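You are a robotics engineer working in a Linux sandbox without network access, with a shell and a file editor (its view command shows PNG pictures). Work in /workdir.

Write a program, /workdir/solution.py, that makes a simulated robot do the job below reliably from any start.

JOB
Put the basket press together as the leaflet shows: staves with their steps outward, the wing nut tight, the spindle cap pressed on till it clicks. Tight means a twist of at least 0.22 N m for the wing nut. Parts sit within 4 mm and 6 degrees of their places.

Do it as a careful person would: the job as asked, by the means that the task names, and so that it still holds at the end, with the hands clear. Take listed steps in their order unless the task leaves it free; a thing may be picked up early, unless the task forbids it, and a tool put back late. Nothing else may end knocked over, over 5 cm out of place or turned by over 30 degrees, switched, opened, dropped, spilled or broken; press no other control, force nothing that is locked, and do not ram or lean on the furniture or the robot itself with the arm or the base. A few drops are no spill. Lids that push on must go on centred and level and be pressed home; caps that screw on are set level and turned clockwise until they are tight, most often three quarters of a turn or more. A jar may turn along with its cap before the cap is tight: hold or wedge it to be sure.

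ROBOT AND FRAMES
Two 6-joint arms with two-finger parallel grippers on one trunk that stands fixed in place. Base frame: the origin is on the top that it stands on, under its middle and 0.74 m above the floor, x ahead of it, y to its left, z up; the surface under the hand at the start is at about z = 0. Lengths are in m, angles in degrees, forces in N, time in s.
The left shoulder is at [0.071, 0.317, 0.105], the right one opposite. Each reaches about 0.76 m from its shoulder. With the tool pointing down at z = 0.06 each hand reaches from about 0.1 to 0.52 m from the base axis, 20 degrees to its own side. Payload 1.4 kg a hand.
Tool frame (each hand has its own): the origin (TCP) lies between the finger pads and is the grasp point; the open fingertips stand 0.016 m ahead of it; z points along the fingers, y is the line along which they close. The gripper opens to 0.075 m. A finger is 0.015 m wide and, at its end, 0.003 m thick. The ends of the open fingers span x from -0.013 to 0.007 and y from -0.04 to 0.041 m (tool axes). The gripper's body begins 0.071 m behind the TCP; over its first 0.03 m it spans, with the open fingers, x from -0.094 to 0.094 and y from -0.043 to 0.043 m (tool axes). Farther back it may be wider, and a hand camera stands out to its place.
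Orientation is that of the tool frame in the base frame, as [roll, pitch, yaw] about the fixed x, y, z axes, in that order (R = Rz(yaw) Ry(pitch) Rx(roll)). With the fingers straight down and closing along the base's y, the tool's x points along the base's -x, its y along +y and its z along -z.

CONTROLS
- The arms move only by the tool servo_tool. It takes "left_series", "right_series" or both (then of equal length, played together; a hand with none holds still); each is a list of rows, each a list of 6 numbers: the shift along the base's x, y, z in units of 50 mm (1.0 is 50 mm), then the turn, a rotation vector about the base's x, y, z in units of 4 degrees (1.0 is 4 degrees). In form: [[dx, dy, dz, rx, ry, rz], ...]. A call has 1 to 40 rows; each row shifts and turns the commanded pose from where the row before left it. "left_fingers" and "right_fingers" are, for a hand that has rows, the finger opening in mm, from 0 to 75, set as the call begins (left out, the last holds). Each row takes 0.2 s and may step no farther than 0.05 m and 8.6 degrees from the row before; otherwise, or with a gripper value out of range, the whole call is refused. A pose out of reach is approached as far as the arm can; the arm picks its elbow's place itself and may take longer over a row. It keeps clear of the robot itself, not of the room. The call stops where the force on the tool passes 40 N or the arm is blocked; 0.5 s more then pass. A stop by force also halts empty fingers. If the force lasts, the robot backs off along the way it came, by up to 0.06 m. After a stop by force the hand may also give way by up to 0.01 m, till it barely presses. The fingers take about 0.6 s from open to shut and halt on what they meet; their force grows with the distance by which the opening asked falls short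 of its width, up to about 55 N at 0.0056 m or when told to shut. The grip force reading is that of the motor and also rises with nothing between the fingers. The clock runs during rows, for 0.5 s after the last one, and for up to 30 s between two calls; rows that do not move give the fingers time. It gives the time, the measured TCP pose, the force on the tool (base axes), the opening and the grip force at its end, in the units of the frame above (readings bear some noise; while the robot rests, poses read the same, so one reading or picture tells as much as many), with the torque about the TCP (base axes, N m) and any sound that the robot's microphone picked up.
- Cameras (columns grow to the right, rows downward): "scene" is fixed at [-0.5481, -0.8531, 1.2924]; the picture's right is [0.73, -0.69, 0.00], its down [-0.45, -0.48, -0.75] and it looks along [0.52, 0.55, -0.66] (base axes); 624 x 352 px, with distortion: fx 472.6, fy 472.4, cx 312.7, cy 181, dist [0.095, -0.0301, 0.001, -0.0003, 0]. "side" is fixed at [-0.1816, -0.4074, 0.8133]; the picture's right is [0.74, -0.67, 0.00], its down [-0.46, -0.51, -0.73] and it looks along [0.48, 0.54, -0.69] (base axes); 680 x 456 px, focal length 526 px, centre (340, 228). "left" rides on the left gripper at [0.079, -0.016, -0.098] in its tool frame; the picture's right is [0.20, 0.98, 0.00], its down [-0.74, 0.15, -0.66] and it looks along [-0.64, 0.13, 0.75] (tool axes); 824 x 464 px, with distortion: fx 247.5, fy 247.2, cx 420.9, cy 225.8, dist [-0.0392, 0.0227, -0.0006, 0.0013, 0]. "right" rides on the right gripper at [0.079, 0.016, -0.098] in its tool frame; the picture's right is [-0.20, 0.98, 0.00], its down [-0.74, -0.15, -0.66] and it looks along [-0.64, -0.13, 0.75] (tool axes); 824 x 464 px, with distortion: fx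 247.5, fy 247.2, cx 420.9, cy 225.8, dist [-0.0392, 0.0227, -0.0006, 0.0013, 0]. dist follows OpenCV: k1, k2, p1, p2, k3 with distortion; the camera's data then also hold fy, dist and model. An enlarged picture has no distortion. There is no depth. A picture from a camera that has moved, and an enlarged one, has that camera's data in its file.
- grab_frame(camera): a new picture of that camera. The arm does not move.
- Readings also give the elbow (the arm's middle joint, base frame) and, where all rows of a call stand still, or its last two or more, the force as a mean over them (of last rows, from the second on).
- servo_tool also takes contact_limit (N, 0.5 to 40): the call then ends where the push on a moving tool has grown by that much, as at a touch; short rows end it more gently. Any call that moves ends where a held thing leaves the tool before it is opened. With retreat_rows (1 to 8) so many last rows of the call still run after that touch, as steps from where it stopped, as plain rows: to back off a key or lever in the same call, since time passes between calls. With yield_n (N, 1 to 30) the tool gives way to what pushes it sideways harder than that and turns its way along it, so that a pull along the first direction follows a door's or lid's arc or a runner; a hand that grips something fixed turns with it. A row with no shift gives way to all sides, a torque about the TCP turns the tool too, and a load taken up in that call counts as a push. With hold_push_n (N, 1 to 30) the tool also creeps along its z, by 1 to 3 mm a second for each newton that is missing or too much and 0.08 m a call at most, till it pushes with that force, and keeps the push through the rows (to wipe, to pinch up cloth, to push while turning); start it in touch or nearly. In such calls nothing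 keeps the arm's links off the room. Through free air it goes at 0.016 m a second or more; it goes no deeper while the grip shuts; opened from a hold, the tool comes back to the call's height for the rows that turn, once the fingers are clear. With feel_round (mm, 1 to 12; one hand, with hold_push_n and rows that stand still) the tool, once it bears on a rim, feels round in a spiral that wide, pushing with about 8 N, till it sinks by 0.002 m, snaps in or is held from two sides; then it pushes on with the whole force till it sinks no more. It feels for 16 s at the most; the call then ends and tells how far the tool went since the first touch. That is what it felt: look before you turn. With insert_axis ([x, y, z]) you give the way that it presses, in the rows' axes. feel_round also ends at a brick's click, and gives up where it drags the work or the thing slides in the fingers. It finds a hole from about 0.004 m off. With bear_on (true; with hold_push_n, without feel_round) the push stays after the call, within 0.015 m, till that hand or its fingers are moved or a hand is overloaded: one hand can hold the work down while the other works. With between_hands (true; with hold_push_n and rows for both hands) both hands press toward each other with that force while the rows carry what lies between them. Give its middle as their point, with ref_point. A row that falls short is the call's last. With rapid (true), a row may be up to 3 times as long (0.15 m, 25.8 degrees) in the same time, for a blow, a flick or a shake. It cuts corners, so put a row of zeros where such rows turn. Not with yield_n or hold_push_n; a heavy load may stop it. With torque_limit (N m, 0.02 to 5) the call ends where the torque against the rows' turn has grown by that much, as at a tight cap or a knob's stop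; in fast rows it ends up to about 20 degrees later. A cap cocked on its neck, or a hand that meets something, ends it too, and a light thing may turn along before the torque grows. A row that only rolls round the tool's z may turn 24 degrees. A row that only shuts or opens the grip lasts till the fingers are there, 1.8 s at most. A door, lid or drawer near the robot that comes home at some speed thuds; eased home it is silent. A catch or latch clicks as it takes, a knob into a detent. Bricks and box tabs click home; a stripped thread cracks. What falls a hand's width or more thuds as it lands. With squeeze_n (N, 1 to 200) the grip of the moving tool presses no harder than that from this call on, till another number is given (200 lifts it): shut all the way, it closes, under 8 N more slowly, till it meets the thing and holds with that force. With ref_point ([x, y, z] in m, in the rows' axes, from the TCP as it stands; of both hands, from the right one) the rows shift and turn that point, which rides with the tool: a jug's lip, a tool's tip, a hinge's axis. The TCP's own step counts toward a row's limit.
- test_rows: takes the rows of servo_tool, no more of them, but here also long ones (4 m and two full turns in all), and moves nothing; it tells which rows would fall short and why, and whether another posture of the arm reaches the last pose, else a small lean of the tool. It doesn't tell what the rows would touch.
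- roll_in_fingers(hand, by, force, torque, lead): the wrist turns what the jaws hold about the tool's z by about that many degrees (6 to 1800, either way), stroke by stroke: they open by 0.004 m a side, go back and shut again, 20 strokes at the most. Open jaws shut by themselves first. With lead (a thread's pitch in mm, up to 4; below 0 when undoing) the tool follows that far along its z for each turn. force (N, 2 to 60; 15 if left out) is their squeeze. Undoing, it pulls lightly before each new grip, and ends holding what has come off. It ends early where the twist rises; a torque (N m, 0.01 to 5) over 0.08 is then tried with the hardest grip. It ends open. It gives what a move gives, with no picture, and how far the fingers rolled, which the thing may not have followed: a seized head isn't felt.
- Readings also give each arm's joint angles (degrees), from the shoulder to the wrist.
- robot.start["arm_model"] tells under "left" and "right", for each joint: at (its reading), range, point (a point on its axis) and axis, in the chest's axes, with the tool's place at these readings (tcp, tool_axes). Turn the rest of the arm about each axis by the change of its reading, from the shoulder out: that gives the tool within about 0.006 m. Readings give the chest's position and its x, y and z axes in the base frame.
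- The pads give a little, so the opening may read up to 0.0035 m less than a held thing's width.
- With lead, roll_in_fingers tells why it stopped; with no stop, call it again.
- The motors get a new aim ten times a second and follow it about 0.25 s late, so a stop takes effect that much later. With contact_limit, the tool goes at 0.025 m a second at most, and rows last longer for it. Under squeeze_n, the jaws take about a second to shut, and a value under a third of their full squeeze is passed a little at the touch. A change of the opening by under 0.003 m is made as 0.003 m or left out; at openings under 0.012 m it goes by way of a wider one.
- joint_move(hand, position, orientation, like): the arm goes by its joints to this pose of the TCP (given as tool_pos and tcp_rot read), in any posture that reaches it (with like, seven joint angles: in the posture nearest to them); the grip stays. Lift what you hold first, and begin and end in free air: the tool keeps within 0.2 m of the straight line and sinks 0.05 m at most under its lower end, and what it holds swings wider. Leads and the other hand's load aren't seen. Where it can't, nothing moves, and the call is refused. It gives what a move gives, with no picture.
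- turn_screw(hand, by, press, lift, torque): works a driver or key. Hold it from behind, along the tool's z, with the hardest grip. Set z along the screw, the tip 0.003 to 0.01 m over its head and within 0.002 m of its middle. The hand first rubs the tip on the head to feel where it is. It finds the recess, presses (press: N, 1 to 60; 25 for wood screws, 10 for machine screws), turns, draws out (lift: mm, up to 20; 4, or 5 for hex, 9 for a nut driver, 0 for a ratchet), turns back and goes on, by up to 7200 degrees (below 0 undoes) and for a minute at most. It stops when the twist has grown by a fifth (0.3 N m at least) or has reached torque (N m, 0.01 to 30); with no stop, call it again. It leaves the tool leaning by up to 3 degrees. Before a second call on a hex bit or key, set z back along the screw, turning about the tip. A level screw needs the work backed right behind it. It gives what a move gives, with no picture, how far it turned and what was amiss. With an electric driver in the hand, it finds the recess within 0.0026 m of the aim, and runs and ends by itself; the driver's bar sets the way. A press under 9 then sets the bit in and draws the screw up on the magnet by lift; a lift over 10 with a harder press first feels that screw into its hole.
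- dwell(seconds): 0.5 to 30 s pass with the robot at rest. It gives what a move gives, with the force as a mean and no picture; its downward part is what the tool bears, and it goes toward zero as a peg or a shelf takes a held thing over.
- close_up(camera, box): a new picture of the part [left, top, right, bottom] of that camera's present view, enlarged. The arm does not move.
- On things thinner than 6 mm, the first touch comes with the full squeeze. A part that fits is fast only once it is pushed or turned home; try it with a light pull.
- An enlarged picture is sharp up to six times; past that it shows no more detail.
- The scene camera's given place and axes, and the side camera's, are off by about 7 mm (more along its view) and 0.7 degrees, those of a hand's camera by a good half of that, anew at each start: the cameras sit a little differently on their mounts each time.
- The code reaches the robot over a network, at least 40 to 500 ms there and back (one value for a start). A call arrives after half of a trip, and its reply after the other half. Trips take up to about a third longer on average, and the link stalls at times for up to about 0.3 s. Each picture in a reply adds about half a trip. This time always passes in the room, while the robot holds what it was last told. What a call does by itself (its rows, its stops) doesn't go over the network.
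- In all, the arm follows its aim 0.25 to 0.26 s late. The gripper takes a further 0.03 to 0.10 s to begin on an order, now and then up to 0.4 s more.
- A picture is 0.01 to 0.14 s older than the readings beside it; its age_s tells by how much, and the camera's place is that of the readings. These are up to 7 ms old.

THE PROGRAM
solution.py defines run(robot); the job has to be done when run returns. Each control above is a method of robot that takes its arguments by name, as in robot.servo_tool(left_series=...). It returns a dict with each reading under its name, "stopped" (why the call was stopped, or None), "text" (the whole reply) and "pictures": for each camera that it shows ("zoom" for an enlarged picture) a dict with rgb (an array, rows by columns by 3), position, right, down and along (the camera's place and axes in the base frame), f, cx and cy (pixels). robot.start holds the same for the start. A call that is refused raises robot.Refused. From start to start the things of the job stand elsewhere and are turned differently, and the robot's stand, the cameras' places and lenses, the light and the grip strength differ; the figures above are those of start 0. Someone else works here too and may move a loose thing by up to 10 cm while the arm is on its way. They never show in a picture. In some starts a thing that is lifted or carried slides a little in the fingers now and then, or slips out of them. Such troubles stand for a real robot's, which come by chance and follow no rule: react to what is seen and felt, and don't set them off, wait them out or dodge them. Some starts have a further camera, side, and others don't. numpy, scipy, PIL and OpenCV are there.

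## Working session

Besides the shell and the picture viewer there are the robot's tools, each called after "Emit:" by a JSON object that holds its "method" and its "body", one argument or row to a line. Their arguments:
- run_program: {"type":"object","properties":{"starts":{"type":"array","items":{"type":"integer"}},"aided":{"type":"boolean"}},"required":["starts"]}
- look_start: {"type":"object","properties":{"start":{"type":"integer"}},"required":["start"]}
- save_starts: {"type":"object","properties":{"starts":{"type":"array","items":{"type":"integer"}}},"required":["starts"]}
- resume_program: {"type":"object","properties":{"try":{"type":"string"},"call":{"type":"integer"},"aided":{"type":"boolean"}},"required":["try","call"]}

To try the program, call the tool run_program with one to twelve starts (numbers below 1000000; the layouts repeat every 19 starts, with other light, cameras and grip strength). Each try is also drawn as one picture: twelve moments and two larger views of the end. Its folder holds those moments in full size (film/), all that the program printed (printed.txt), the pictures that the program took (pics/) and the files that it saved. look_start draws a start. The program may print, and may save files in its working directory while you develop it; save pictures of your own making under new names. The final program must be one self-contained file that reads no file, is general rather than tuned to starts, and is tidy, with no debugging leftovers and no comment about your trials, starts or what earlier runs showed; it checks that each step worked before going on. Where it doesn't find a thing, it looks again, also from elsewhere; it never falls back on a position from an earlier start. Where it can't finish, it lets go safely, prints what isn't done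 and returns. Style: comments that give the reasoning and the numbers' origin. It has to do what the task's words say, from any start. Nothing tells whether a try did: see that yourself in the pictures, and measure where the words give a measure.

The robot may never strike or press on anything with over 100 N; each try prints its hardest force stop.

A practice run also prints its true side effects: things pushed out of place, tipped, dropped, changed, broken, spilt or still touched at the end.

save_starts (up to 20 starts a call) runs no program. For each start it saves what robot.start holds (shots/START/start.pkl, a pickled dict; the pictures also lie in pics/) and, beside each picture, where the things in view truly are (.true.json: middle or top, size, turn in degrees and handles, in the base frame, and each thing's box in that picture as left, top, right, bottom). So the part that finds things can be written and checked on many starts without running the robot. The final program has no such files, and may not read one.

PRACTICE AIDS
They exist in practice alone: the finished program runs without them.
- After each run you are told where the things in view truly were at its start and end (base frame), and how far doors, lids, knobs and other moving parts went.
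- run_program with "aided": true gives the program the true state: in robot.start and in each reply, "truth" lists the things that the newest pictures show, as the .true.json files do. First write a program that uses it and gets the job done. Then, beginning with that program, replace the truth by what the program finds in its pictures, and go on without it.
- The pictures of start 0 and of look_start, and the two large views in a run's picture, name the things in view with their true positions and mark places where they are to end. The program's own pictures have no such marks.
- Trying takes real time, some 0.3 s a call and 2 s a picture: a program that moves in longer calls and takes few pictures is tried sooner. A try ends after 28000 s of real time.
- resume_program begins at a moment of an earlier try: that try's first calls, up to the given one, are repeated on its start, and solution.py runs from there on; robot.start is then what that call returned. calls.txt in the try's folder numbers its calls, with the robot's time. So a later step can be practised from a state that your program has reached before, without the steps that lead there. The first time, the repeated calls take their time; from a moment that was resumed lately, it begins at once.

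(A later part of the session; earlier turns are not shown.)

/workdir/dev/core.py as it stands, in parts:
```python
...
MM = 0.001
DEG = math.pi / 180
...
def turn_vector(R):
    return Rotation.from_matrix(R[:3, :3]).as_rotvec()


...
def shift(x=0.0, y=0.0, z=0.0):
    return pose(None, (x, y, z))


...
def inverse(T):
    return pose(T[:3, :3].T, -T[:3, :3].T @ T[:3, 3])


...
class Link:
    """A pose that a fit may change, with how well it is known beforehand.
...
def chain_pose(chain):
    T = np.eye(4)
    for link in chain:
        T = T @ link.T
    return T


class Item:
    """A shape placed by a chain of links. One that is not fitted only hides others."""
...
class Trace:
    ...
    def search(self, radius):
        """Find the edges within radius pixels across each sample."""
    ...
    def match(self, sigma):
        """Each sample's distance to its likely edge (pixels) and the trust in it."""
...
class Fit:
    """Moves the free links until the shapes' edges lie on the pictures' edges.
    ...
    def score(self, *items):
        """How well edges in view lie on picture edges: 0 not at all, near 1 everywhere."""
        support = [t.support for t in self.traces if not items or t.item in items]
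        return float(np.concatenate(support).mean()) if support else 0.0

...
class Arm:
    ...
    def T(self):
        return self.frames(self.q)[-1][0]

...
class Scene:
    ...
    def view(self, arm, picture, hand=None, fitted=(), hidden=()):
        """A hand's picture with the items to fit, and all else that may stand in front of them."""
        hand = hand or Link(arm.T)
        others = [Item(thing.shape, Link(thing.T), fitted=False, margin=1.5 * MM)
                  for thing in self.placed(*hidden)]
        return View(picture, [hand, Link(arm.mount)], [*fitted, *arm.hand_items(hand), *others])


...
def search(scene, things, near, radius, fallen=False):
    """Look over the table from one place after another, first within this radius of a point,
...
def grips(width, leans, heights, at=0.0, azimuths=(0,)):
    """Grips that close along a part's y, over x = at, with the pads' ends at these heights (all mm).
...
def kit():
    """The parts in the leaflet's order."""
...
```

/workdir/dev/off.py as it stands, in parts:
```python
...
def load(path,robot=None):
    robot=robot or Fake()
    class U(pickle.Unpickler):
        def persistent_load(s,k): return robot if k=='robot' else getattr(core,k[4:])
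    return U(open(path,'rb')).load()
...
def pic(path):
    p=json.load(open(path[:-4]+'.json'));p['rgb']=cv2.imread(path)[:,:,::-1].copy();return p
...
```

```bash
cd /workdir/dev; ls ../runs/031_start11/pics | sed -n '60,64p'; cat > l1.py <<'E'
from off import *
import re
def looks(run):
    L=open(f'/workdir/runs/{run}/printed.txt').read().split('\n');out=[]
    zs=sorted(glob.glob(f'/workdir/runs/{run}/v*.jpg'))
    plans=[(int(re.match(r'\[(\d+)',l)[1]),l) for l in L if re.match(r'\[\d+ \d+s\] plan',l)]
    return plans
def cases(run):
    plans=looks(run);calls={}
    for f in sorted(glob.glob(f'/workdir/runs/{run}/v*.jpg')): calls.setdefault(int(f.split('/')[-1][1:5]),[]).append(f)
    for (n,l),(n2,_) in zip(plans,plans[1:]+[(9999,'')]):
        if 'plan stave' in l and 'STAGE' not in l:
            yield n,l,[c for c in calls if n<c<n2 and len(calls[c])==2]
if __name__=='__main__':
  for run in sys.argv[1:]:
    sc=load(glob.glob(f'/workdir/runs/{run}/state_cal*')[0]);arm=sc.left;arm.opening=.0075;st=kit()[1];sc.things=[]
    for n,l,cs in cases(run):
        ln=int(re.search(r'lean (-?\d+)',l)[1]);print(run,n,ln)
        for c in cs:
            f=glob.glob(f'/workdir/runs/{run}/pics/{c:03d}_*.png')
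            if not f: continue
            p=pic(f[0]);res=[]
            for spread,widths in(((3,3,3,4,4,4),(2,1,.5,.25)),((1,1,1,.6,.6,.6),(2,1,.5,.25)),((.7,.7,.7,.4,.4,.3),(1.5,1,.5,.25))):
                best=None
                for g in grips(8.6,(ln,),(76,),azimuths=(90,-90)):
                    pads=shift(z=.008);ld=Link(pads,spread);held=inverse(g.T);it=Item(st.shape,Link(np.eye(4)),ld,Link(inverse(pads)@held))
                    fit=Fit([sc.view(arm,p,Link(np.eye(4)),[it])],widths);D=g.T@chain_pose(it.chain)
                    if best is None or fit.score()>best[0]: best=(fit.score(),np.r_[D[:3,3]/MM,turn_vector(D)/DEG])
                res.append('%.2f '%best[0]+' '.join('%4.1f'%x for x in best[1]))
            print('  ',c,' | '.join(res))
E
python3 l1.py 031_start11 | head -40
```

```text
102_left.png
106_left.json
106_left.png
107_zoom.json
107_zoom.png
031_start11 172 36
031_start11 229 36
031_start11 262 36
031_start11 317 36
031_start11 342 25
031_start11 366 36
   381 0.06  4.3  1.4  0.6  0.5 -1.9  2.1 | 0.03  0.7 -0.1 -0.1 -0.0 -0.1  0.0 | 0.03  0.6 -0.1 -0.1 -0.0 -0.1 -0.0
   386 0.04  1.7 -4.8  1.3 -2.3 -0.5 -1.1 | 0.03  0.1 -0.3  0.2 -0.0 -0.1 -0.1 | 0.03 -0.2 -0.1  0.0 -0.0  0.0 -0.0
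   388 0.07  1.0 -3.9  0.4 -2.0  0.0 -2.6 | 0.07  1.1 -0.3  0.5 -0.1  0.1 -0.2 | 0.07  0.8  0.4 -0.1  0.1  0.0 -0.0
   391 0.06  0.4  2.7  0.3  2.2 -2.4  0.8 | 0.05  1.1 -0.1  0.1  0.0 -0.4  0.0 | 0.05  0.1 -0.4 -0.4 -0.1 -0.0 -0.0
031_start11 434 36
031_start11 474 36
```

```bash
cd /workdir/runs/031_start11; ls pics/*.png | wc -l; grep -c "close_up\|grab_frame" calls.txt; ls pics/*.png | sed -n '1,7p;60,70p' | tr '\n' ' '; grep "close_up\|grab_frame" calls.txt | sed -n '1,3p;56,66p' | tr '\n' ';'
```

```text
111
107
pics/000_left.png pics/000_right.png pics/000_scene.png pics/000_side.png pics/006_left.png pics/010_right.png pics/017_zoom.png pics/223_zoom.png pics/225_zoom.png pics/228_zoom.png pics/233_zoom.png pics/270_zoom.png pics/276_zoom.png pics/287_zoom.png pics/290_zoom.png pics/293_zoom.png pics/306_zoom.png pics/311_zoom.png 5 10.9 s grab_frame;8 13.7 s grab_frame;14 24.7 s close_up;185 406.4 s close_up;187 412.5 s close_up;190 420.7 s close_up;194 431.9 s close_up;228 521.2 s close_up;233 530.9 s close_up;243 561.6 s close_up;246 570.6 s close_up;249 578.7 s close_up;261 604.7 s close_up;266 613.7 s close_up;
```

```bash
cd /workdir/dev; cat >> off.py <<'E'
def pics_of(run):
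    """call number -> picture file"""
    ns=[int(l.split()[0]) for l in open(f'/workdir/runs/{run}/calls.txt') if 'close_up' in l or 'grab_frame' in l]
    fs=sorted((f for f in glob.glob(f'/workdir/runs/{run}/pics/*.png') if '/000_' not in f),key=lambda f:int(f.split('/')[-1].split('_')[0]))
    return dict(zip(ns[len(ns)-len(fs):],fs))
E
sed -i "s|f=glob.glob(f'/workdir/runs/{run}/pics/{c:03d}_\*.png')|f=[pics_of(run)[c]]|" l1.py; python3 l1.py 031_start11 | head -40
```

```text
031_start11 172 36
   185 0.52 -0.1  1.5 -0.0 -0.2  0.1  0.6 | 0.51 -0.1  1.3 -0.4  0.2  0.1  0.5 | 0.51 -0.1  1.2 -0.5  0.2  0.1  0.4
   187 0.52 -0.5  4.2  2.1  1.0  0.3  0.7 | 0.52 -0.1  1.5 -0.4  0.3  0.1  0.3 | 0.52 -0.1  1.4 -0.4  0.3  0.1  0.2
   190 0.55 -0.5  3.8  1.7  0.9  0.3  0.6 | 0.53 -0.1  1.5 -0.4  0.3  0.1  0.3 | 0.52 -0.1  1.4 -0.4  0.3  0.1  0.2
   194 0.53 -0.2  2.0  0.1 -0.0  0.1  0.4 | 0.52 -0.2  1.7 -0.3  0.3  0.2  0.3 | 0.52 -0.1  1.6 -0.4  0.3  0.1  0.2
031_start11 229 36
   243 0.54 -1.7  0.3 -1.4 -1.0  0.6 -0.5 | 0.53 -1.7  0.1 -0.9 -0.4  0.7 -0.2 | 0.52 -1.7  0.0 -0.8 -0.2  0.7  0.0
   246 0.54 -1.8  0.2 -1.3 -0.8  0.7 -0.7 | 0.53 -1.8 -0.0 -0.8 -0.3  0.8 -0.4 | 0.52 -1.8 -0.1 -0.6 -0.2  0.7 -0.1
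   249 0.54 -1.8  0.2 -1.1 -0.7  0.8 -0.9 | 0.53 -1.8 -0.1 -0.7 -0.3  0.8 -0.5 | 0.52 -1.8 -0.2 -0.6 -0.2  0.8 -0.1
031_start11 262 36
   277 0.50  0.0  0.7 -0.0  0.8  0.1 -0.1 | 0.50 -0.0  0.7  0.2  0.4  0.1 -0.0 | 0.51  0.0  0.7  0.2  0.3  0.1 -0.0
   282 0.48 -0.5  1.4  0.7  0.1 -0.1 -2.4 | 0.48  0.0  0.9  0.1  0.5  0.1  0.0 | 0.48  0.0  0.8  0.1  0.4  0.0  0.0
031_start11 317 36
031_start11 342 25
   354 0.59 -1.5  0.3 -0.3 -0.0  0.6 -0.2 | 0.59 -1.5  0.2 -0.2  0.0  0.5 -0.1 | 0.59 -1.5  0.2 -0.1  0.1  0.5 -0.0
   356 0.59 -1.5 -0.1  0.4  0.4  0.7 -0.3 | 0.59 -1.5  0.1 -0.0  0.1  0.6 -0.2 | 0.58 -1.5  0.1 -0.0  0.1  0.6 -0.1
031_start11 366 36
   381 0.53 -0.2  0.1 -1.1  0.5  0.3 -0.6 | 0.53 -0.2  0.2 -0.8  0.2  0.2 -0.5 | 0.52 -0.2  0.3 -0.7  0.1  0.2 -0.3
   386 0.50 -0.7  0.6 -0.3 -0.3 -0.0 -2.7 | 0.48 -0.1  0.2 -0.9  0.2  0.2 -0.3 | 0.48 -0.1  0.2 -0.8  0.1  0.2 -0.2
   388 0.52 -0.2  0.1 -1.0  0.4  0.3 -0.4 | 0.52 -0.2  0.2 -0.8  0.1  0.2 -0.3 | 0.52 -0.2  0.3 -0.7  0.0  0.2 -0.2
   391 0.46 -1.0  0.9  0.2 -0.8 -0.1 -3.8 | 0.52 -0.2  0.2 -0.8  0.1  0.2 -0.3 | 0.51 -0.2  0.2 -0.7  0.0  0.2 -0.2
   396 0.51 -0.2 -0.0 -1.1  0.4  0.3 -0.3 | 0.50 -0.2  0.1 -0.8  0.1  0.3 -0.2 | 0.50 -0.2  0.2 -0.7  0.0  0.3 -0.2
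031_start11 434 36
   448 0.53  0.0  0.5  1.3  0.6  0.1 -0.0 | 0.53  0.0  0.4  1.3  0.4  0.1 -0.0 | 0.53  0.0  0.3  1.3  0.3  0.1 -0.0
   453 0.50 -0.2  0.9  1.8  0.1 -0.2 -1.6 | 0.49 -0.1  0.7  1.5  0.3 -0.1 -1.1 | 0.47  0.1  0.4  1.3  0.4 -0.0 -0.2
   455 0.53  0.1  0.6  1.3  0.7  0.1 -0.1 | 0.52  0.1  0.5  1.3  0.5  0.1 -0.0 | 0.52  0.1  0.4  1.3  0.4  0.0 -0.0
   457 0.45 -0.5  1.3  2.4 -0.4 -0.4 -3.1 | 0.51  0.1  0.5  1.3  0.5  0.0 -0.1 | 0.50  0.2  0.4  1.3  0.4 -0.0 -0.1
   460 0.52  0.1  0.6  1.3  0.7  0.1 -0.0 | 0.52  0.1  0.5  1.3  0.5  0.0 -0.0 | 0.52  0.1  0.4  1.3  0.4  0.0 -0.0
031_start11 474 36
   490 0.57 -1.4 -0.7  0.4 -0.2  0.4 -0.2 | 0.57 -1.4 -0.6  0.4 -0.2  0.4 -0.1 | 0.56 -1.4 -0.6  0.4 -0.2  0.4 -0.0
   494 0.58 -1.3 -0.7  0.4 -0.3  0.4 -0.5 | 0.58 -1.4 -0.7  0.4 -0.3  0.4 -0.3 | 0.58 -1.4 -0.6  0.3 -0.2  0.4 -0.1
   496 0.56 -1.3 -0.9  0.6 -0.1  0.5 -0.4 | 0.56 -1.4 -0.7  0.5 -0.2  0.4 -0.3 | 0.56 -1.4 -0.7  0.4 -0.2  0.4 -0.1
```

```bash
cd /workdir; ls; wc -l src/* dev/*.py; cat dev/mk.sh
```

```text
dev
lay.py
pics
runs
shots
solution.py
src
src_old
start0
    22 src/0_head.py
   487 src/a_geo.py
   219 src/b_parts.py
   359 src/c_arm.py
   208 src/d_scene.py
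   168 src/e_find.py
   232 src/e_search.py
   184 src/f_plan.py
   239 src/g_handle.py
   125 src/h_fasten.py
    94 src/i_job.py
  2337 dev/core.py
   110 dev/dbg.py
    20 dev/e1.py
    13 dev/e10.py
     5 dev/e11.py
    48 dev/e12.py
    45 dev/e13.py
    14 dev/e14.py
    73 dev/e15.py
    22 dev/e16.py
     9 dev/e17.py
    15 dev/e2.py
    20 dev/e3.py
    35 dev/e4.py
    25 dev/e5.py
    14 dev/e6.py
    14 dev/e7.py
    25 dev/e8.py
    26 dev/e9.py
    15 dev/f1.py
    17 dev/f10.py
     9 dev/f11.py
     6 dev/f12.py
    15 dev/f13.py
    32 dev/f2.py
    29 dev/f3.py
    10 dev/f4.py
    28 dev/f5.py
    18 dev/f6.py
    13 dev/f7.py
    14 dev/f8.py
    19 dev/f9.py
    29 dev/fake.py
    26 dev/g1.py
    42 dev/g2.py
   418 dev/geo.py
    18 dev/kin0.py
    30 dev/l1.py
    20 dev/lay.py
    88 dev/lib0.py
    21 dev/m1.py
    18 dev/m2.py
    14 dev/mont.py
     8 dev/n1.py
    62 dev/off.py
    27 dev/p1.py
     9 dev/p2.py
    17 dev/p3.py
    11 dev/p4.py
     1 dev/path.py
    30 dev/s1.py
    12 dev/s2.py
    59 dev/shapes.py
    11 dev/t1.py
    11 dev/t2.py
    34 dev/t3.py
    12 dev/t4.py
     9 dev/t5.py
    20 dev/t6.py
    17 dev/t7.py
   103 dev/tools.py
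    15 dev/ws.py
  6624 total
#!/bin/bash
# usage: mk.sh [tail.py]  -> builds /workdir/dev/core.py (no tail) and solution.py (with tail)
cd /workdir; cat src/*.py > dev/core.py; cat dev/core.py "$@" > solution.py
```

```bash
cd /workdir; cat src/0_head* src/a_geo*
```

```text
"""Puts the basket press together with two arms and their hand cameras."""

import contextlib
import functools
import math

import cv2
import numpy as np
from scipy.optimize import least_squares, linear_sum_assignment
from scipy.spatial import ConvexHull
from scipy.spatial.distance import cdist
from scipy.spatial.transform import Rotation

MM = 0.001
DEG = math.pi / 180
UP = np.array([0.0, 0.0, 1.0])


class Trouble(Exception):
    """A step did not work; the text says what was seen or felt."""


# ---------------------------------------------------------------------------
# Rigid motions. A pose is a 4 x 4 matrix; lengths are in metres.
# ---------------------------------------------------------------------------

def turn(vector):
    return cv2.Rodrigues(np.asarray(vector, float))[0]


def turn_vector(R):
    return Rotation.from_matrix(R[:3, :3]).as_rotvec()


def pose(R=None, p=(0, 0, 0)):
    T = np.eye(4)
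    if R is not None:
        T[:3, :3] = R
    T[:3, 3] = p
    return T


def shift(x=0.0, y=0.0, z=0.0):
    return pose(None, (x, y, z))


def rot_x(degrees):
    return pose(turn([degrees * DEG, 0, 0]))


def rot_y(degrees):
    return pose(turn([0, degrees * DEG, 0]))


def rot_z(degrees):
    return pose(turn([0, 0, degrees * DEG]))


def inverse(T):
    return pose(T[:3, :3].T, -T[:3, :3].T @ T[:3, 3])


def apply(T, points):
    return np.asarray(points, float) @ T[:3, :3].T + T[:3, 3]


def unit(v):
    v = np.asarray(v, float)
    return v / (np.linalg.norm(v, axis=-1, keepdims=True) + 1e-12)


def yaw_of(T):
    return math.atan2(T[1, 0] - T[0, 1], T[0, 0] + T[1, 1]) / DEG


def tilt_of(T):
    return math.acos(np.clip(T[2, 2], -1, 1)) / DEG


def wrap(degrees, period=360.0):
    return (degrees + period / 2) % period - period / 2


def upright(T):
    """The same place and heading, without any tilt."""
    return shift(*T[:3, 3]) @ rot_z(yaw_of(T))


def about(point, vector):
    """A turn about an axis through this point."""
    return shift(*point) @ pose(turn(vector)) @ shift(*-np.asarray(point))


def blend(A, B, t):
    """The pose a share t of the straight way from A to B."""
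    R = turn(t * turn_vector(B[:3, :3] @ A[:3, :3].T)) @ A[:3, :3]
    return pose(R, A[:3, 3] + t * (B[:3, 3] - A[:3, 3]))


def gap(A, B):
    """Shift and turn, in the outer axes, that take pose A to pose B."""
    return np.r_[B[:3, 3] - A[:3, 3], turn_vector(B[:3, :3] @ A[:3, :3].T)]


def moved(T, step):
    """Pose T after a shift and a turn about its own origin, in the outer axes."""
    return pose(turn(step[3:]) @ T[:3, :3], T[:3, 3] + step[:3])


# ---------------------------------------------------------------------------
# Shapes: the edges a camera can see, and the solids that hide edges.
# ---------------------------------------------------------------------------

def sample_count(length):
    return max(2, int(round(length / (1.5 * MM))))


class Shape:
    """A rigid thing in its own frame. Its builders take millimetres."""

    def __init__(self):
        self.points = np.zeros((0, 3))
        self.tangents = np.zeros((0, 3))
        self.cones = []     # (r0, z0, r1, z1) about z: outlines depend on the eye
        self.hulls = []     # convex solids, as rows [normal, offset]
        self.tubes = []     # (inner r, outer r, z0, z1) about z
        self.blocks = []    # corners around each of these solids

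    def _edges(self, points, tangents):
        self.points = np.vstack([self.points, points])
        self.tangents = np.vstack([self.tangents, unit(tangents)])

    def lines(self, corners, closed=False):
        corners = np.asarray(corners, float) * MM
        for a, b in zip(corners, np.roll(corners, -1, 0) if closed else corners[1:]):
            n = sample_count(np.linalg.norm(b - a))
            t = (np.arange(n)[:, None] + 0.5) / n
            self._edges(a + t * (b - a), np.tile(b - a, (n, 1)))

    def arc(self, r, z, centre=(0, 0), span=math.pi):
        n = sample_count(2 * span * r * MM)
        a = span * ((np.arange(n) + 0.5) * 2 / n - 1)
        self._edges(np.c_[centre[0] + r * np.cos(a), centre[1] + r * np.sin(a), 0 * a + z] * MM,
                    np.c_[-np.sin(a), np.cos(a), 0 * a])

    def lathe(self, profile):
        """Rims and outlines of a turned surface, given as (r, z) pairs."""
        for r, z in profile:
            self.arc(r, z)
        for a, b in zip(profile, profile[1:]):
            if abs(b[1] - a[1]) > 2:
                self.cones.append(np.r_[a, b] * MM)

    def tube(self, inner, outer, z0, z1):
        self.tubes.append(np.array([inner, outer, z0, z1]) * MM)
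        self.blocks.append(np.array([(outer * math.cos(a), outer * math.sin(a), z) for z in (z0, z1)
                                     for a in np.arange(16) * math.pi / 8]) * MM)

    def solid(self, corners):
        corners = np.asarray(corners, float) * MM
        self.hulls.append(np.unique(ConvexHull(corners).equations.round(7), axis=0))
        self.blocks.append(corners)

    def prism(self, near, far, edges=True):
        """A convex solid between two matching outlines."""
        self.solid(np.vstack([near, far]))
        if edges:
            self.lines(near, True)
            self.lines(far, True)
            for a, b in zip(near, far):
                self.lines([a, b])

    def box(self, x, y, z, edges=True):
        ring = [(x[0], y[0]), (x[1], y[0]), (x[1], y[1]), (x[0], y[1])]
        self.prism([(*c, z[0]) for c in ring], [(*c, z[1]) for c in ring], edges)

    def add(self, other, T):
        """Take in the straight edges and convex solids of another shape."""
        self._edges(apply(T, other.points), other.tangents @ T[:3, :3].T)
        self.hulls += [h @ inverse(T) for h in other.hulls]
        self.blocks += [apply(T, block) for block in other.blocks]

    def edges_from(self, eye):
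        """Points and tangents of all edges and outlines, for an eye at this place."""
        points, tangents = [self.points], [self.tangents]
        reach, bearing = math.hypot(eye[0], eye[1]), math.atan2(eye[1], eye[0])
        for r0, z0, r1, z1 in self.cones:
            cosine = (r0 + (r1 - r0) / (z1 - z0) * (eye[2] - z0)) / max(reach, 1e-6)
            n = sample_count(abs(z1 - z0))
            t = (np.arange(n)[:, None] + 0.5) / n
            for side in (-1, 1) if abs(cosine) < 1 else ():
                a = bearing + side * math.acos(cosine)
                low = np.array([r0 * math.cos(a), r0 * math.sin(a), z0])
                high = np.array([r1 * math.cos(a), r1 * math.sin(a), z1])
                points.append(low + t * (high - low))
                tangents.append(np.tile(unit(high - low), (n, 1)))
        return np.vstack(points), np.vstack(tangents)

    def hides(self, eye, points, skin=0.08 * MM):
        """Which points lie behind a solid of this shape, shrunk by skin."""
        hidden = np.zeros(len(points), bool)
        rays = eye - points
        with np.errstate(divide="ignore", invalid="ignore"):
            for hull in self.hulls:
                out = points @ hull[:, :3].T + hull[:, 3] + skin
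                rate = rays @ hull[:, :3].T
                t = -out / rate
                enter = np.where(rate < 0, t, 0).max(1)
                leave = np.where(rate >= 0, t, 1).min(1)
                hidden |= np.maximum(enter, 0) < np.minimum(leave, 1)
            a = (rays[:, :2] ** 2).sum(1) + 1e-12
            b = (rays[:, :2] * points[:, :2]).sum(1) / a
            c = (points[:, :2] ** 2).sum(1)
            for inner, outer, z0, z1 in self.tubes:
                ta = (z0 + skin - points[:, 2]) / rays[:, 2]
                tb = (z1 - skin - points[:, 2]) / rays[:, 2]
                half = np.sqrt(b * b - (c - (outer - skin) ** 2) / a)
                enter = np.maximum(np.maximum(np.minimum(ta, tb), -b - half), 0)
                leave = np.minimum(np.minimum(np.maximum(ta, tb), -b + half), 1)
                half = np.sqrt(b * b - (c - (inner + skin) ** 2) / a)
                in_bore = (inner > 0) & (enter >= -b - half) & (leave <= -b + half)
                hidden |= (enter < leave) & ~in_bore
        return hidden

    def distance(self, points):
        """How far points are from the solids; never more than the truth, below 0 inside."""
        least = np.full(len(points), np.inf)
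        for hull in self.hulls:
            least = np.minimum(least, (hull[:, :3] @ points.T + hull[:, 3:]).max(0))
        r, z = np.hypot(points[:, 0], points[:, 1]), points[:, 2]
        for inner, outer, z0, z1 in self.tubes:
            across = np.maximum(inner - r if inner else -1, r - outer)
            along = np.maximum(z0 - z, z - z1)
            least = np.minimum(least, np.where(np.minimum(across, along) > 0,
                                               np.hypot(across, along), np.maximum(across, along)))
        return least


# ---------------------------------------------------------------------------
# Fitting shapes to the edges in pictures.
# ---------------------------------------------------------------------------

class Link:
    """A pose that a fit may change, with how well it is known beforehand.

    The spread is (x, y, z in mm, then turns about x, y, z in degrees) in the
    link's own axes. A link without a spread stays as it is.
    """

    def __init__(self, T, spread=None):
        self.T = T.copy()
        self.prior = T.copy()
        self.weight = None
        if spread is not None:
            self.weight = np.diag((np.array(spread) * ([MM] * 3 + [DEG] * 3)) ** -2.0)

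    def offset(self):
        D = inverse(self.prior) @ self.T
        return np.r_[D[:3, 3], turn_vector(D)]


def chain_pose(chain):
    T = np.eye(4)
    for link in chain:
        T = T @ link.T
    return T


class Item:
    """A shape placed by a chain of links. One that is not fitted only hides others."""

    def __init__(self, shape, *chain, fitted=True, margin=0.0):
        self.shape, self.chain, self.fitted, self.margin = shape, chain, fitted, margin


class View:
    """A picture, the chain of links that places its camera, and what it shows."""

    def __init__(self, picture, chain, items=()):
        self.picture, self.chain, self.items = picture, chain, list(items)
        self.size = np.array(picture["rgb"].shape[1::-1])
        self.f = picture["f"]
        # On a log scale a dark edge in the shade counts as much as a lit one.
        self.image = np.log(cv2.GaussianBlur(picture["rgb"].astype(np.float32), (0, 0), 0.8) + 25)

    def pixels(self, local):
        """Pixels of points given in the camera's axes."""
        p = self.picture
        depth = np.maximum(local[:, 2], 1e-3)
        x, y = np.clip(local[:, 0] / depth, -3, 3), np.clip(local[:, 1] / depth, -3, 3)
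        if "dist" in p:
            k1, k2, p1, p2, k3 = p["dist"]
            r2 = x * x + y * y
            g = np.maximum(1 + r2 * (k1 + r2 * (k2 + r2 * k3)), 0.7)
            x, y = (x * g + 2 * p1 * x * y + p2 * (r2 + 2 * x * x),
                    y * g + 2 * p2 * x * y + p1 * (r2 + 2 * y * y))
        # Arrays count from the first pixel's middle, the camera data from its corner.
        return np.c_[p["cx"] + p["f"] * x, p["cy"] + p.get("fy", p["f"]) * y] - 0.5

    def project(self, points):
        return self.pixels(apply(inverse(chain_pose(self.chain)), np.atleast_2d(points)))

    def scale(self, point):
        """Pixels to the millimetre at this point."""
        return self.f * MM / apply(inverse(chain_pose(self.chain)), point)[2]

    def traces(self):
        """For each fitted item, the stretches of its edges that this picture shows."""
        camera = chain_pose(self.chain)
        placed = [(item, chain_pose(item.chain)) for item in self.items]
        found = []
        for item, T in placed:
            if not item.fitted:
                continue
            points, tangents = item.shape.edges_from(apply(inverse(T), camera[:3, 3]))
            to_camera = inverse(camera) @ T
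            local = apply(to_camera, points)
            at = self.pixels(local)
            along = self.pixels(local + 1.5 * MM * tangents @ to_camera[:3, :3].T) - at
            length = np.linalg.norm(along, axis=1)
            # Edges seen end on have no direction in the picture.
            keep = (local[:, 2] > 0.02) & (length > 0.35 * MM * self.f / local[:, 2])
            keep &= ((at > 3) & (at < self.size - 4)).all(1)
            index = np.flatnonzero(keep)
            for other, U in placed:
                if len(index):
                    skin = 0.08 * MM if other is item else 0.08 * MM - other.margin
                    inside = inverse(U)
                    index = index[~other.shape.hides(apply(inside, camera[:3, 3]),
                                                     apply(inside @ T, points[index]), skin)]
            if len(index):
                found.append(Trace(self, item, points[index], at[index], along[index]))
        return found


class Trace:
    """Sample points on one item's edges in one view, with the picture's edges near them."""

    def __init__(self, view, item, points, at, along):
        self.view, self.item, self.points, self.at = view, item, points, at
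        self.length = np.linalg.norm(along, axis=1)
        self.along = unit(along)
        self.normal = self.along[:, ::-1] * [-1, 1]

    def search(self, radius):
        """Find the edges within radius pixels across each sample."""
        steps = np.arange(-radius - 2, radius + 3, dtype=np.float32)
        line = self.at[:, None] + steps[None, :, None] * self.normal[:, None]
        profile = 0
        for t in (-2, -1, 0, 1, 2):
            grid = line + (t * np.clip(self.length / 4, 0.5, 1.5))[:, None, None] * self.along[:, None]
            profile = profile + cv2.remap(self.view.image, grid.astype(np.float32), None,
                                          cv2.INTER_LINEAR, borderMode=cv2.BORDER_REPLICATE)
        slope = np.sqrt((((profile[:, 2:] - profile[:, :-2]) / 10) ** 2).mean(2))
        before, here, after = slope[:, :-2], slope[:, 1:-1], slope[:, 2:]
        peak = (here > before) & (here >= after)
        # Grain gives slopes up to about 0.008 a pixel; from 0.04 on an edge is plain.
        over = np.maximum(here - 0.008, 0)
        strength = np.where(peak, over / (over + 0.03), 0)
        place = steps[2:-2] + 0.5 * (before - after) / np.minimum(before - 2 * here + after, -1e-9)
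        best = np.argsort(-strength, axis=1)[:, :6]
        self.strength = np.take_along_axis(strength, best, 1)
        self.place = np.take_along_axis(np.where(peak, place, 0), best, 1)

    def match(self, sigma):
        """Each sample's distance to its likely edge (pixels) and the trust in it."""
        camera = chain_pose(self.view.chain)
        self.world = apply(chain_pose(self.item.chain), self.points)
        self.local = apply(inverse(camera), self.world)
        now = ((self.view.pixels(self.local) - self.at) * self.normal).sum(1)
        away = self.place - now[:, None]
        share = self.strength * np.exp(-0.5 * (away / sigma) ** 2)
        total = share.sum(1)
        self.support = share.max(1)
        return (share * away).sum(1) / (total + 1e-9), total / (total + 0.15)

    def gradient(self):
        """Pixels across each edge for a metre's move of its point, in the outer axes."""
        x, y, z = self.local.T
        g = np.c_[self.normal, -(self.normal[:, 0] * x + self.normal[:, 1] * y) / z]
        return (g * (self.view.f / z)[:, None]) @ chain_pose(self.view.chain)[:3, :3].T

    def rows(self, slots):
        """The same for the steps of all free links."""
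        g = self.gradient()
        J = np.zeros((len(g), 6 * len(slots)))
        for chain, sign in ((self.item.chain, 1), (self.view.chain, -1)):
            T = np.eye(4)
            for link in chain:
                T = T @ link.T
                if link in slots:
                    k = 6 * slots[link]
                    J[:, k:k + 3] += sign * g @ T[:3, :3]
                    J[:, k + 3:k + 6] += sign * np.cross(self.world - T[:3, 3], g) @ T[:3, :3]
        return J

    def scale(self):
        """Pixels to the millimetre."""
        depth = np.median(apply(inverse(chain_pose(self.view.chain)) @ chain_pose(self.item.chain),
                                self.points)[:, 2])
        return self.view.f * MM / depth


class Fit:
    """Moves the free links until the shapes' edges lie on the pictures' edges.

    The search narrows through the given widths (mm on the thing itself).
    """

    def __init__(self, views, widths=(2.0, 1.0, 0.5, 0.25)):
        self.slots = {}
        for view in views:
            for link in [*view.chain, *(k for item in view.items for k in item.chain)]:
                if link.weight is not None:
                    self.slots.setdefault(link, len(self.slots))
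        for width in widths:
            self.traces = [trace for view in views for trace in view.traces()]
            for trace in self.traces:
                trace.px_per_mm = trace.scale()
                trace.sigma = float(np.clip(width * trace.px_per_mm, 0.6, 20))
                trace.search(int(3 * trace.sigma + 2))
            for _ in range(4 if self.slots else 0):
                self.step()
        for trace in self.traces:
            trace.match(max(0.8, 0.3 * trace.px_per_mm))

    def step(self):
        n = 6 * len(self.slots)
        H, b = np.zeros((n, n)), np.zeros(n)
        for link, k in self.slots.items():
            H[6 * k:6 * k + 6, 6 * k:6 * k + 6] = link.weight
            b[6 * k:6 * k + 6] = -link.weight @ link.offset()
        for trace in self.traces:
            away, trust = trace.match(trace.sigma)
            # Neighbouring samples share their errors: some 20 pixels make one measurement.
            w = trust * np.minimum(trace.length, 5) / 20 / trace.sigma ** 2
            J = trace.rows(self.slots)
            H += J.T @ (J * w[:, None])
            b += J.T @ (w * away)
        self.covariance = np.linalg.inv(H)
        change = self.covariance @ b
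        for link, k in self.slots.items():
            link.T = link.T @ pose(turn(change[6 * k + 3:6 * k + 6]), change[6 * k:6 * k + 3])

    def seen(self, *items):
        """Millimetres of edge in view, of these items or of all."""
        return 1.5 * sum(len(t.points) for t in self.traces if not items or t.item in items)

    def score(self, *items):
        """How well edges in view lie on picture edges: 0 not at all, near 1 everywhere."""
        support = [t.support for t in self.traces if not items or t.item in items]
        return float(np.concatenate(support).mean()) if support else 0.0

    def spread(self, link):
        k = 6 * self.slots[link]
        return np.sqrt(np.diag(self.covariance)[k:k + 6]) / ([MM] * 3 + [DEG] * 3)


def best_fit(views, link, starts, widths=(2, 1, 0.5, 0.25)):
    """Fit from several starting poses of one link, and keep the best."""
    links = {k for view in views for k in [*view.chain, *(k for item in view.items for k in item.chain)]}
    before, best = {k: k.T for k in links}, None
    for start in starts or [link.T]:
        for k in links:
            k.T = before[k]
        link.T = start
        fit = Fit(views, widths)
        if best is None or fit.score() > best.score():
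            best, after = fit, {k: k.T for k in links}
    for k in links:
        k.T = after[k]
    return best


def edge_maps(view, blur):
    """How much of an edge there is at each pixel, for eight directions of its normal."""
    gx, gy = (cv2.Sobel(view.image, cv2.CV_32F, *order) / 8 for order in ((1, 0), (0, 1)))
    maps = []
    for angle in np.arange(8) * math.pi / 8:
        c, s = math.cos(angle), math.sin(angle)
        across, along = (np.sqrt((g ** 2).mean(2)) for g in (gx * c + gy * s, gy * c - gx * s))
        over = np.maximum(across - 2 * along - 0.005, 0)
        maps.append(cv2.GaussianBlur(cv2.dilate(over / (over + 0.03), np.ones((2, 2))), (0, 0), blur))
    return np.array(maps)


def sweep(view, maps, shape, T, offsets, free=None):
    """How well a shape's edges meet the picture's, at pose T shifted by each offset.

    For a wide search, free marks the pixels that count; else what is in view at T counts.
    """
    camera = chain_pose(view.chain)
    eye = apply(inverse(T), camera[:3, 3])
    points, tangents = shape.edges_from(eye)
    pick = np.random.default_rng(0).permutation(len(points))[:500]
    pick = pick[~shape.hides(eye, points[pick])]
    for item in view.items if free is None else ():
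        if not item.fitted:
            inside = inverse(chain_pose(item.chain))
            pick = pick[~item.shape.hides(apply(inside, camera[:3, 3]), apply(inside @ T, points[pick]))]
    pick = pick[:140]
    local = apply(inverse(camera) @ T, points[pick])
    along = view.pixels(local + MM * tangents[pick] @ (inverse(camera) @ T)[:3, :3].T) - view.pixels(local)
    direction = np.round(np.arctan2(along[:, 0], -along[:, 1]) * 8 / math.pi).astype(int) % 8
    shifted = (local + (offsets @ camera[:3, :3])[:, None]).astype(np.float32)
    at = np.round(view.pixels(shifted.reshape(-1, 3))).reshape(len(offsets), len(pick), 2)
    u, v = np.clip(at, 0, view.size - 1).astype(int).transpose(2, 0, 1)
    counts = (u == at[..., 0]) & (v == at[..., 1]) & (True if free is None else free[v, u])
    return (maps[direction, v, u] * counts).sum(1) / np.maximum(counts.sum(1), 0.7 * len(pick) + 1)
```

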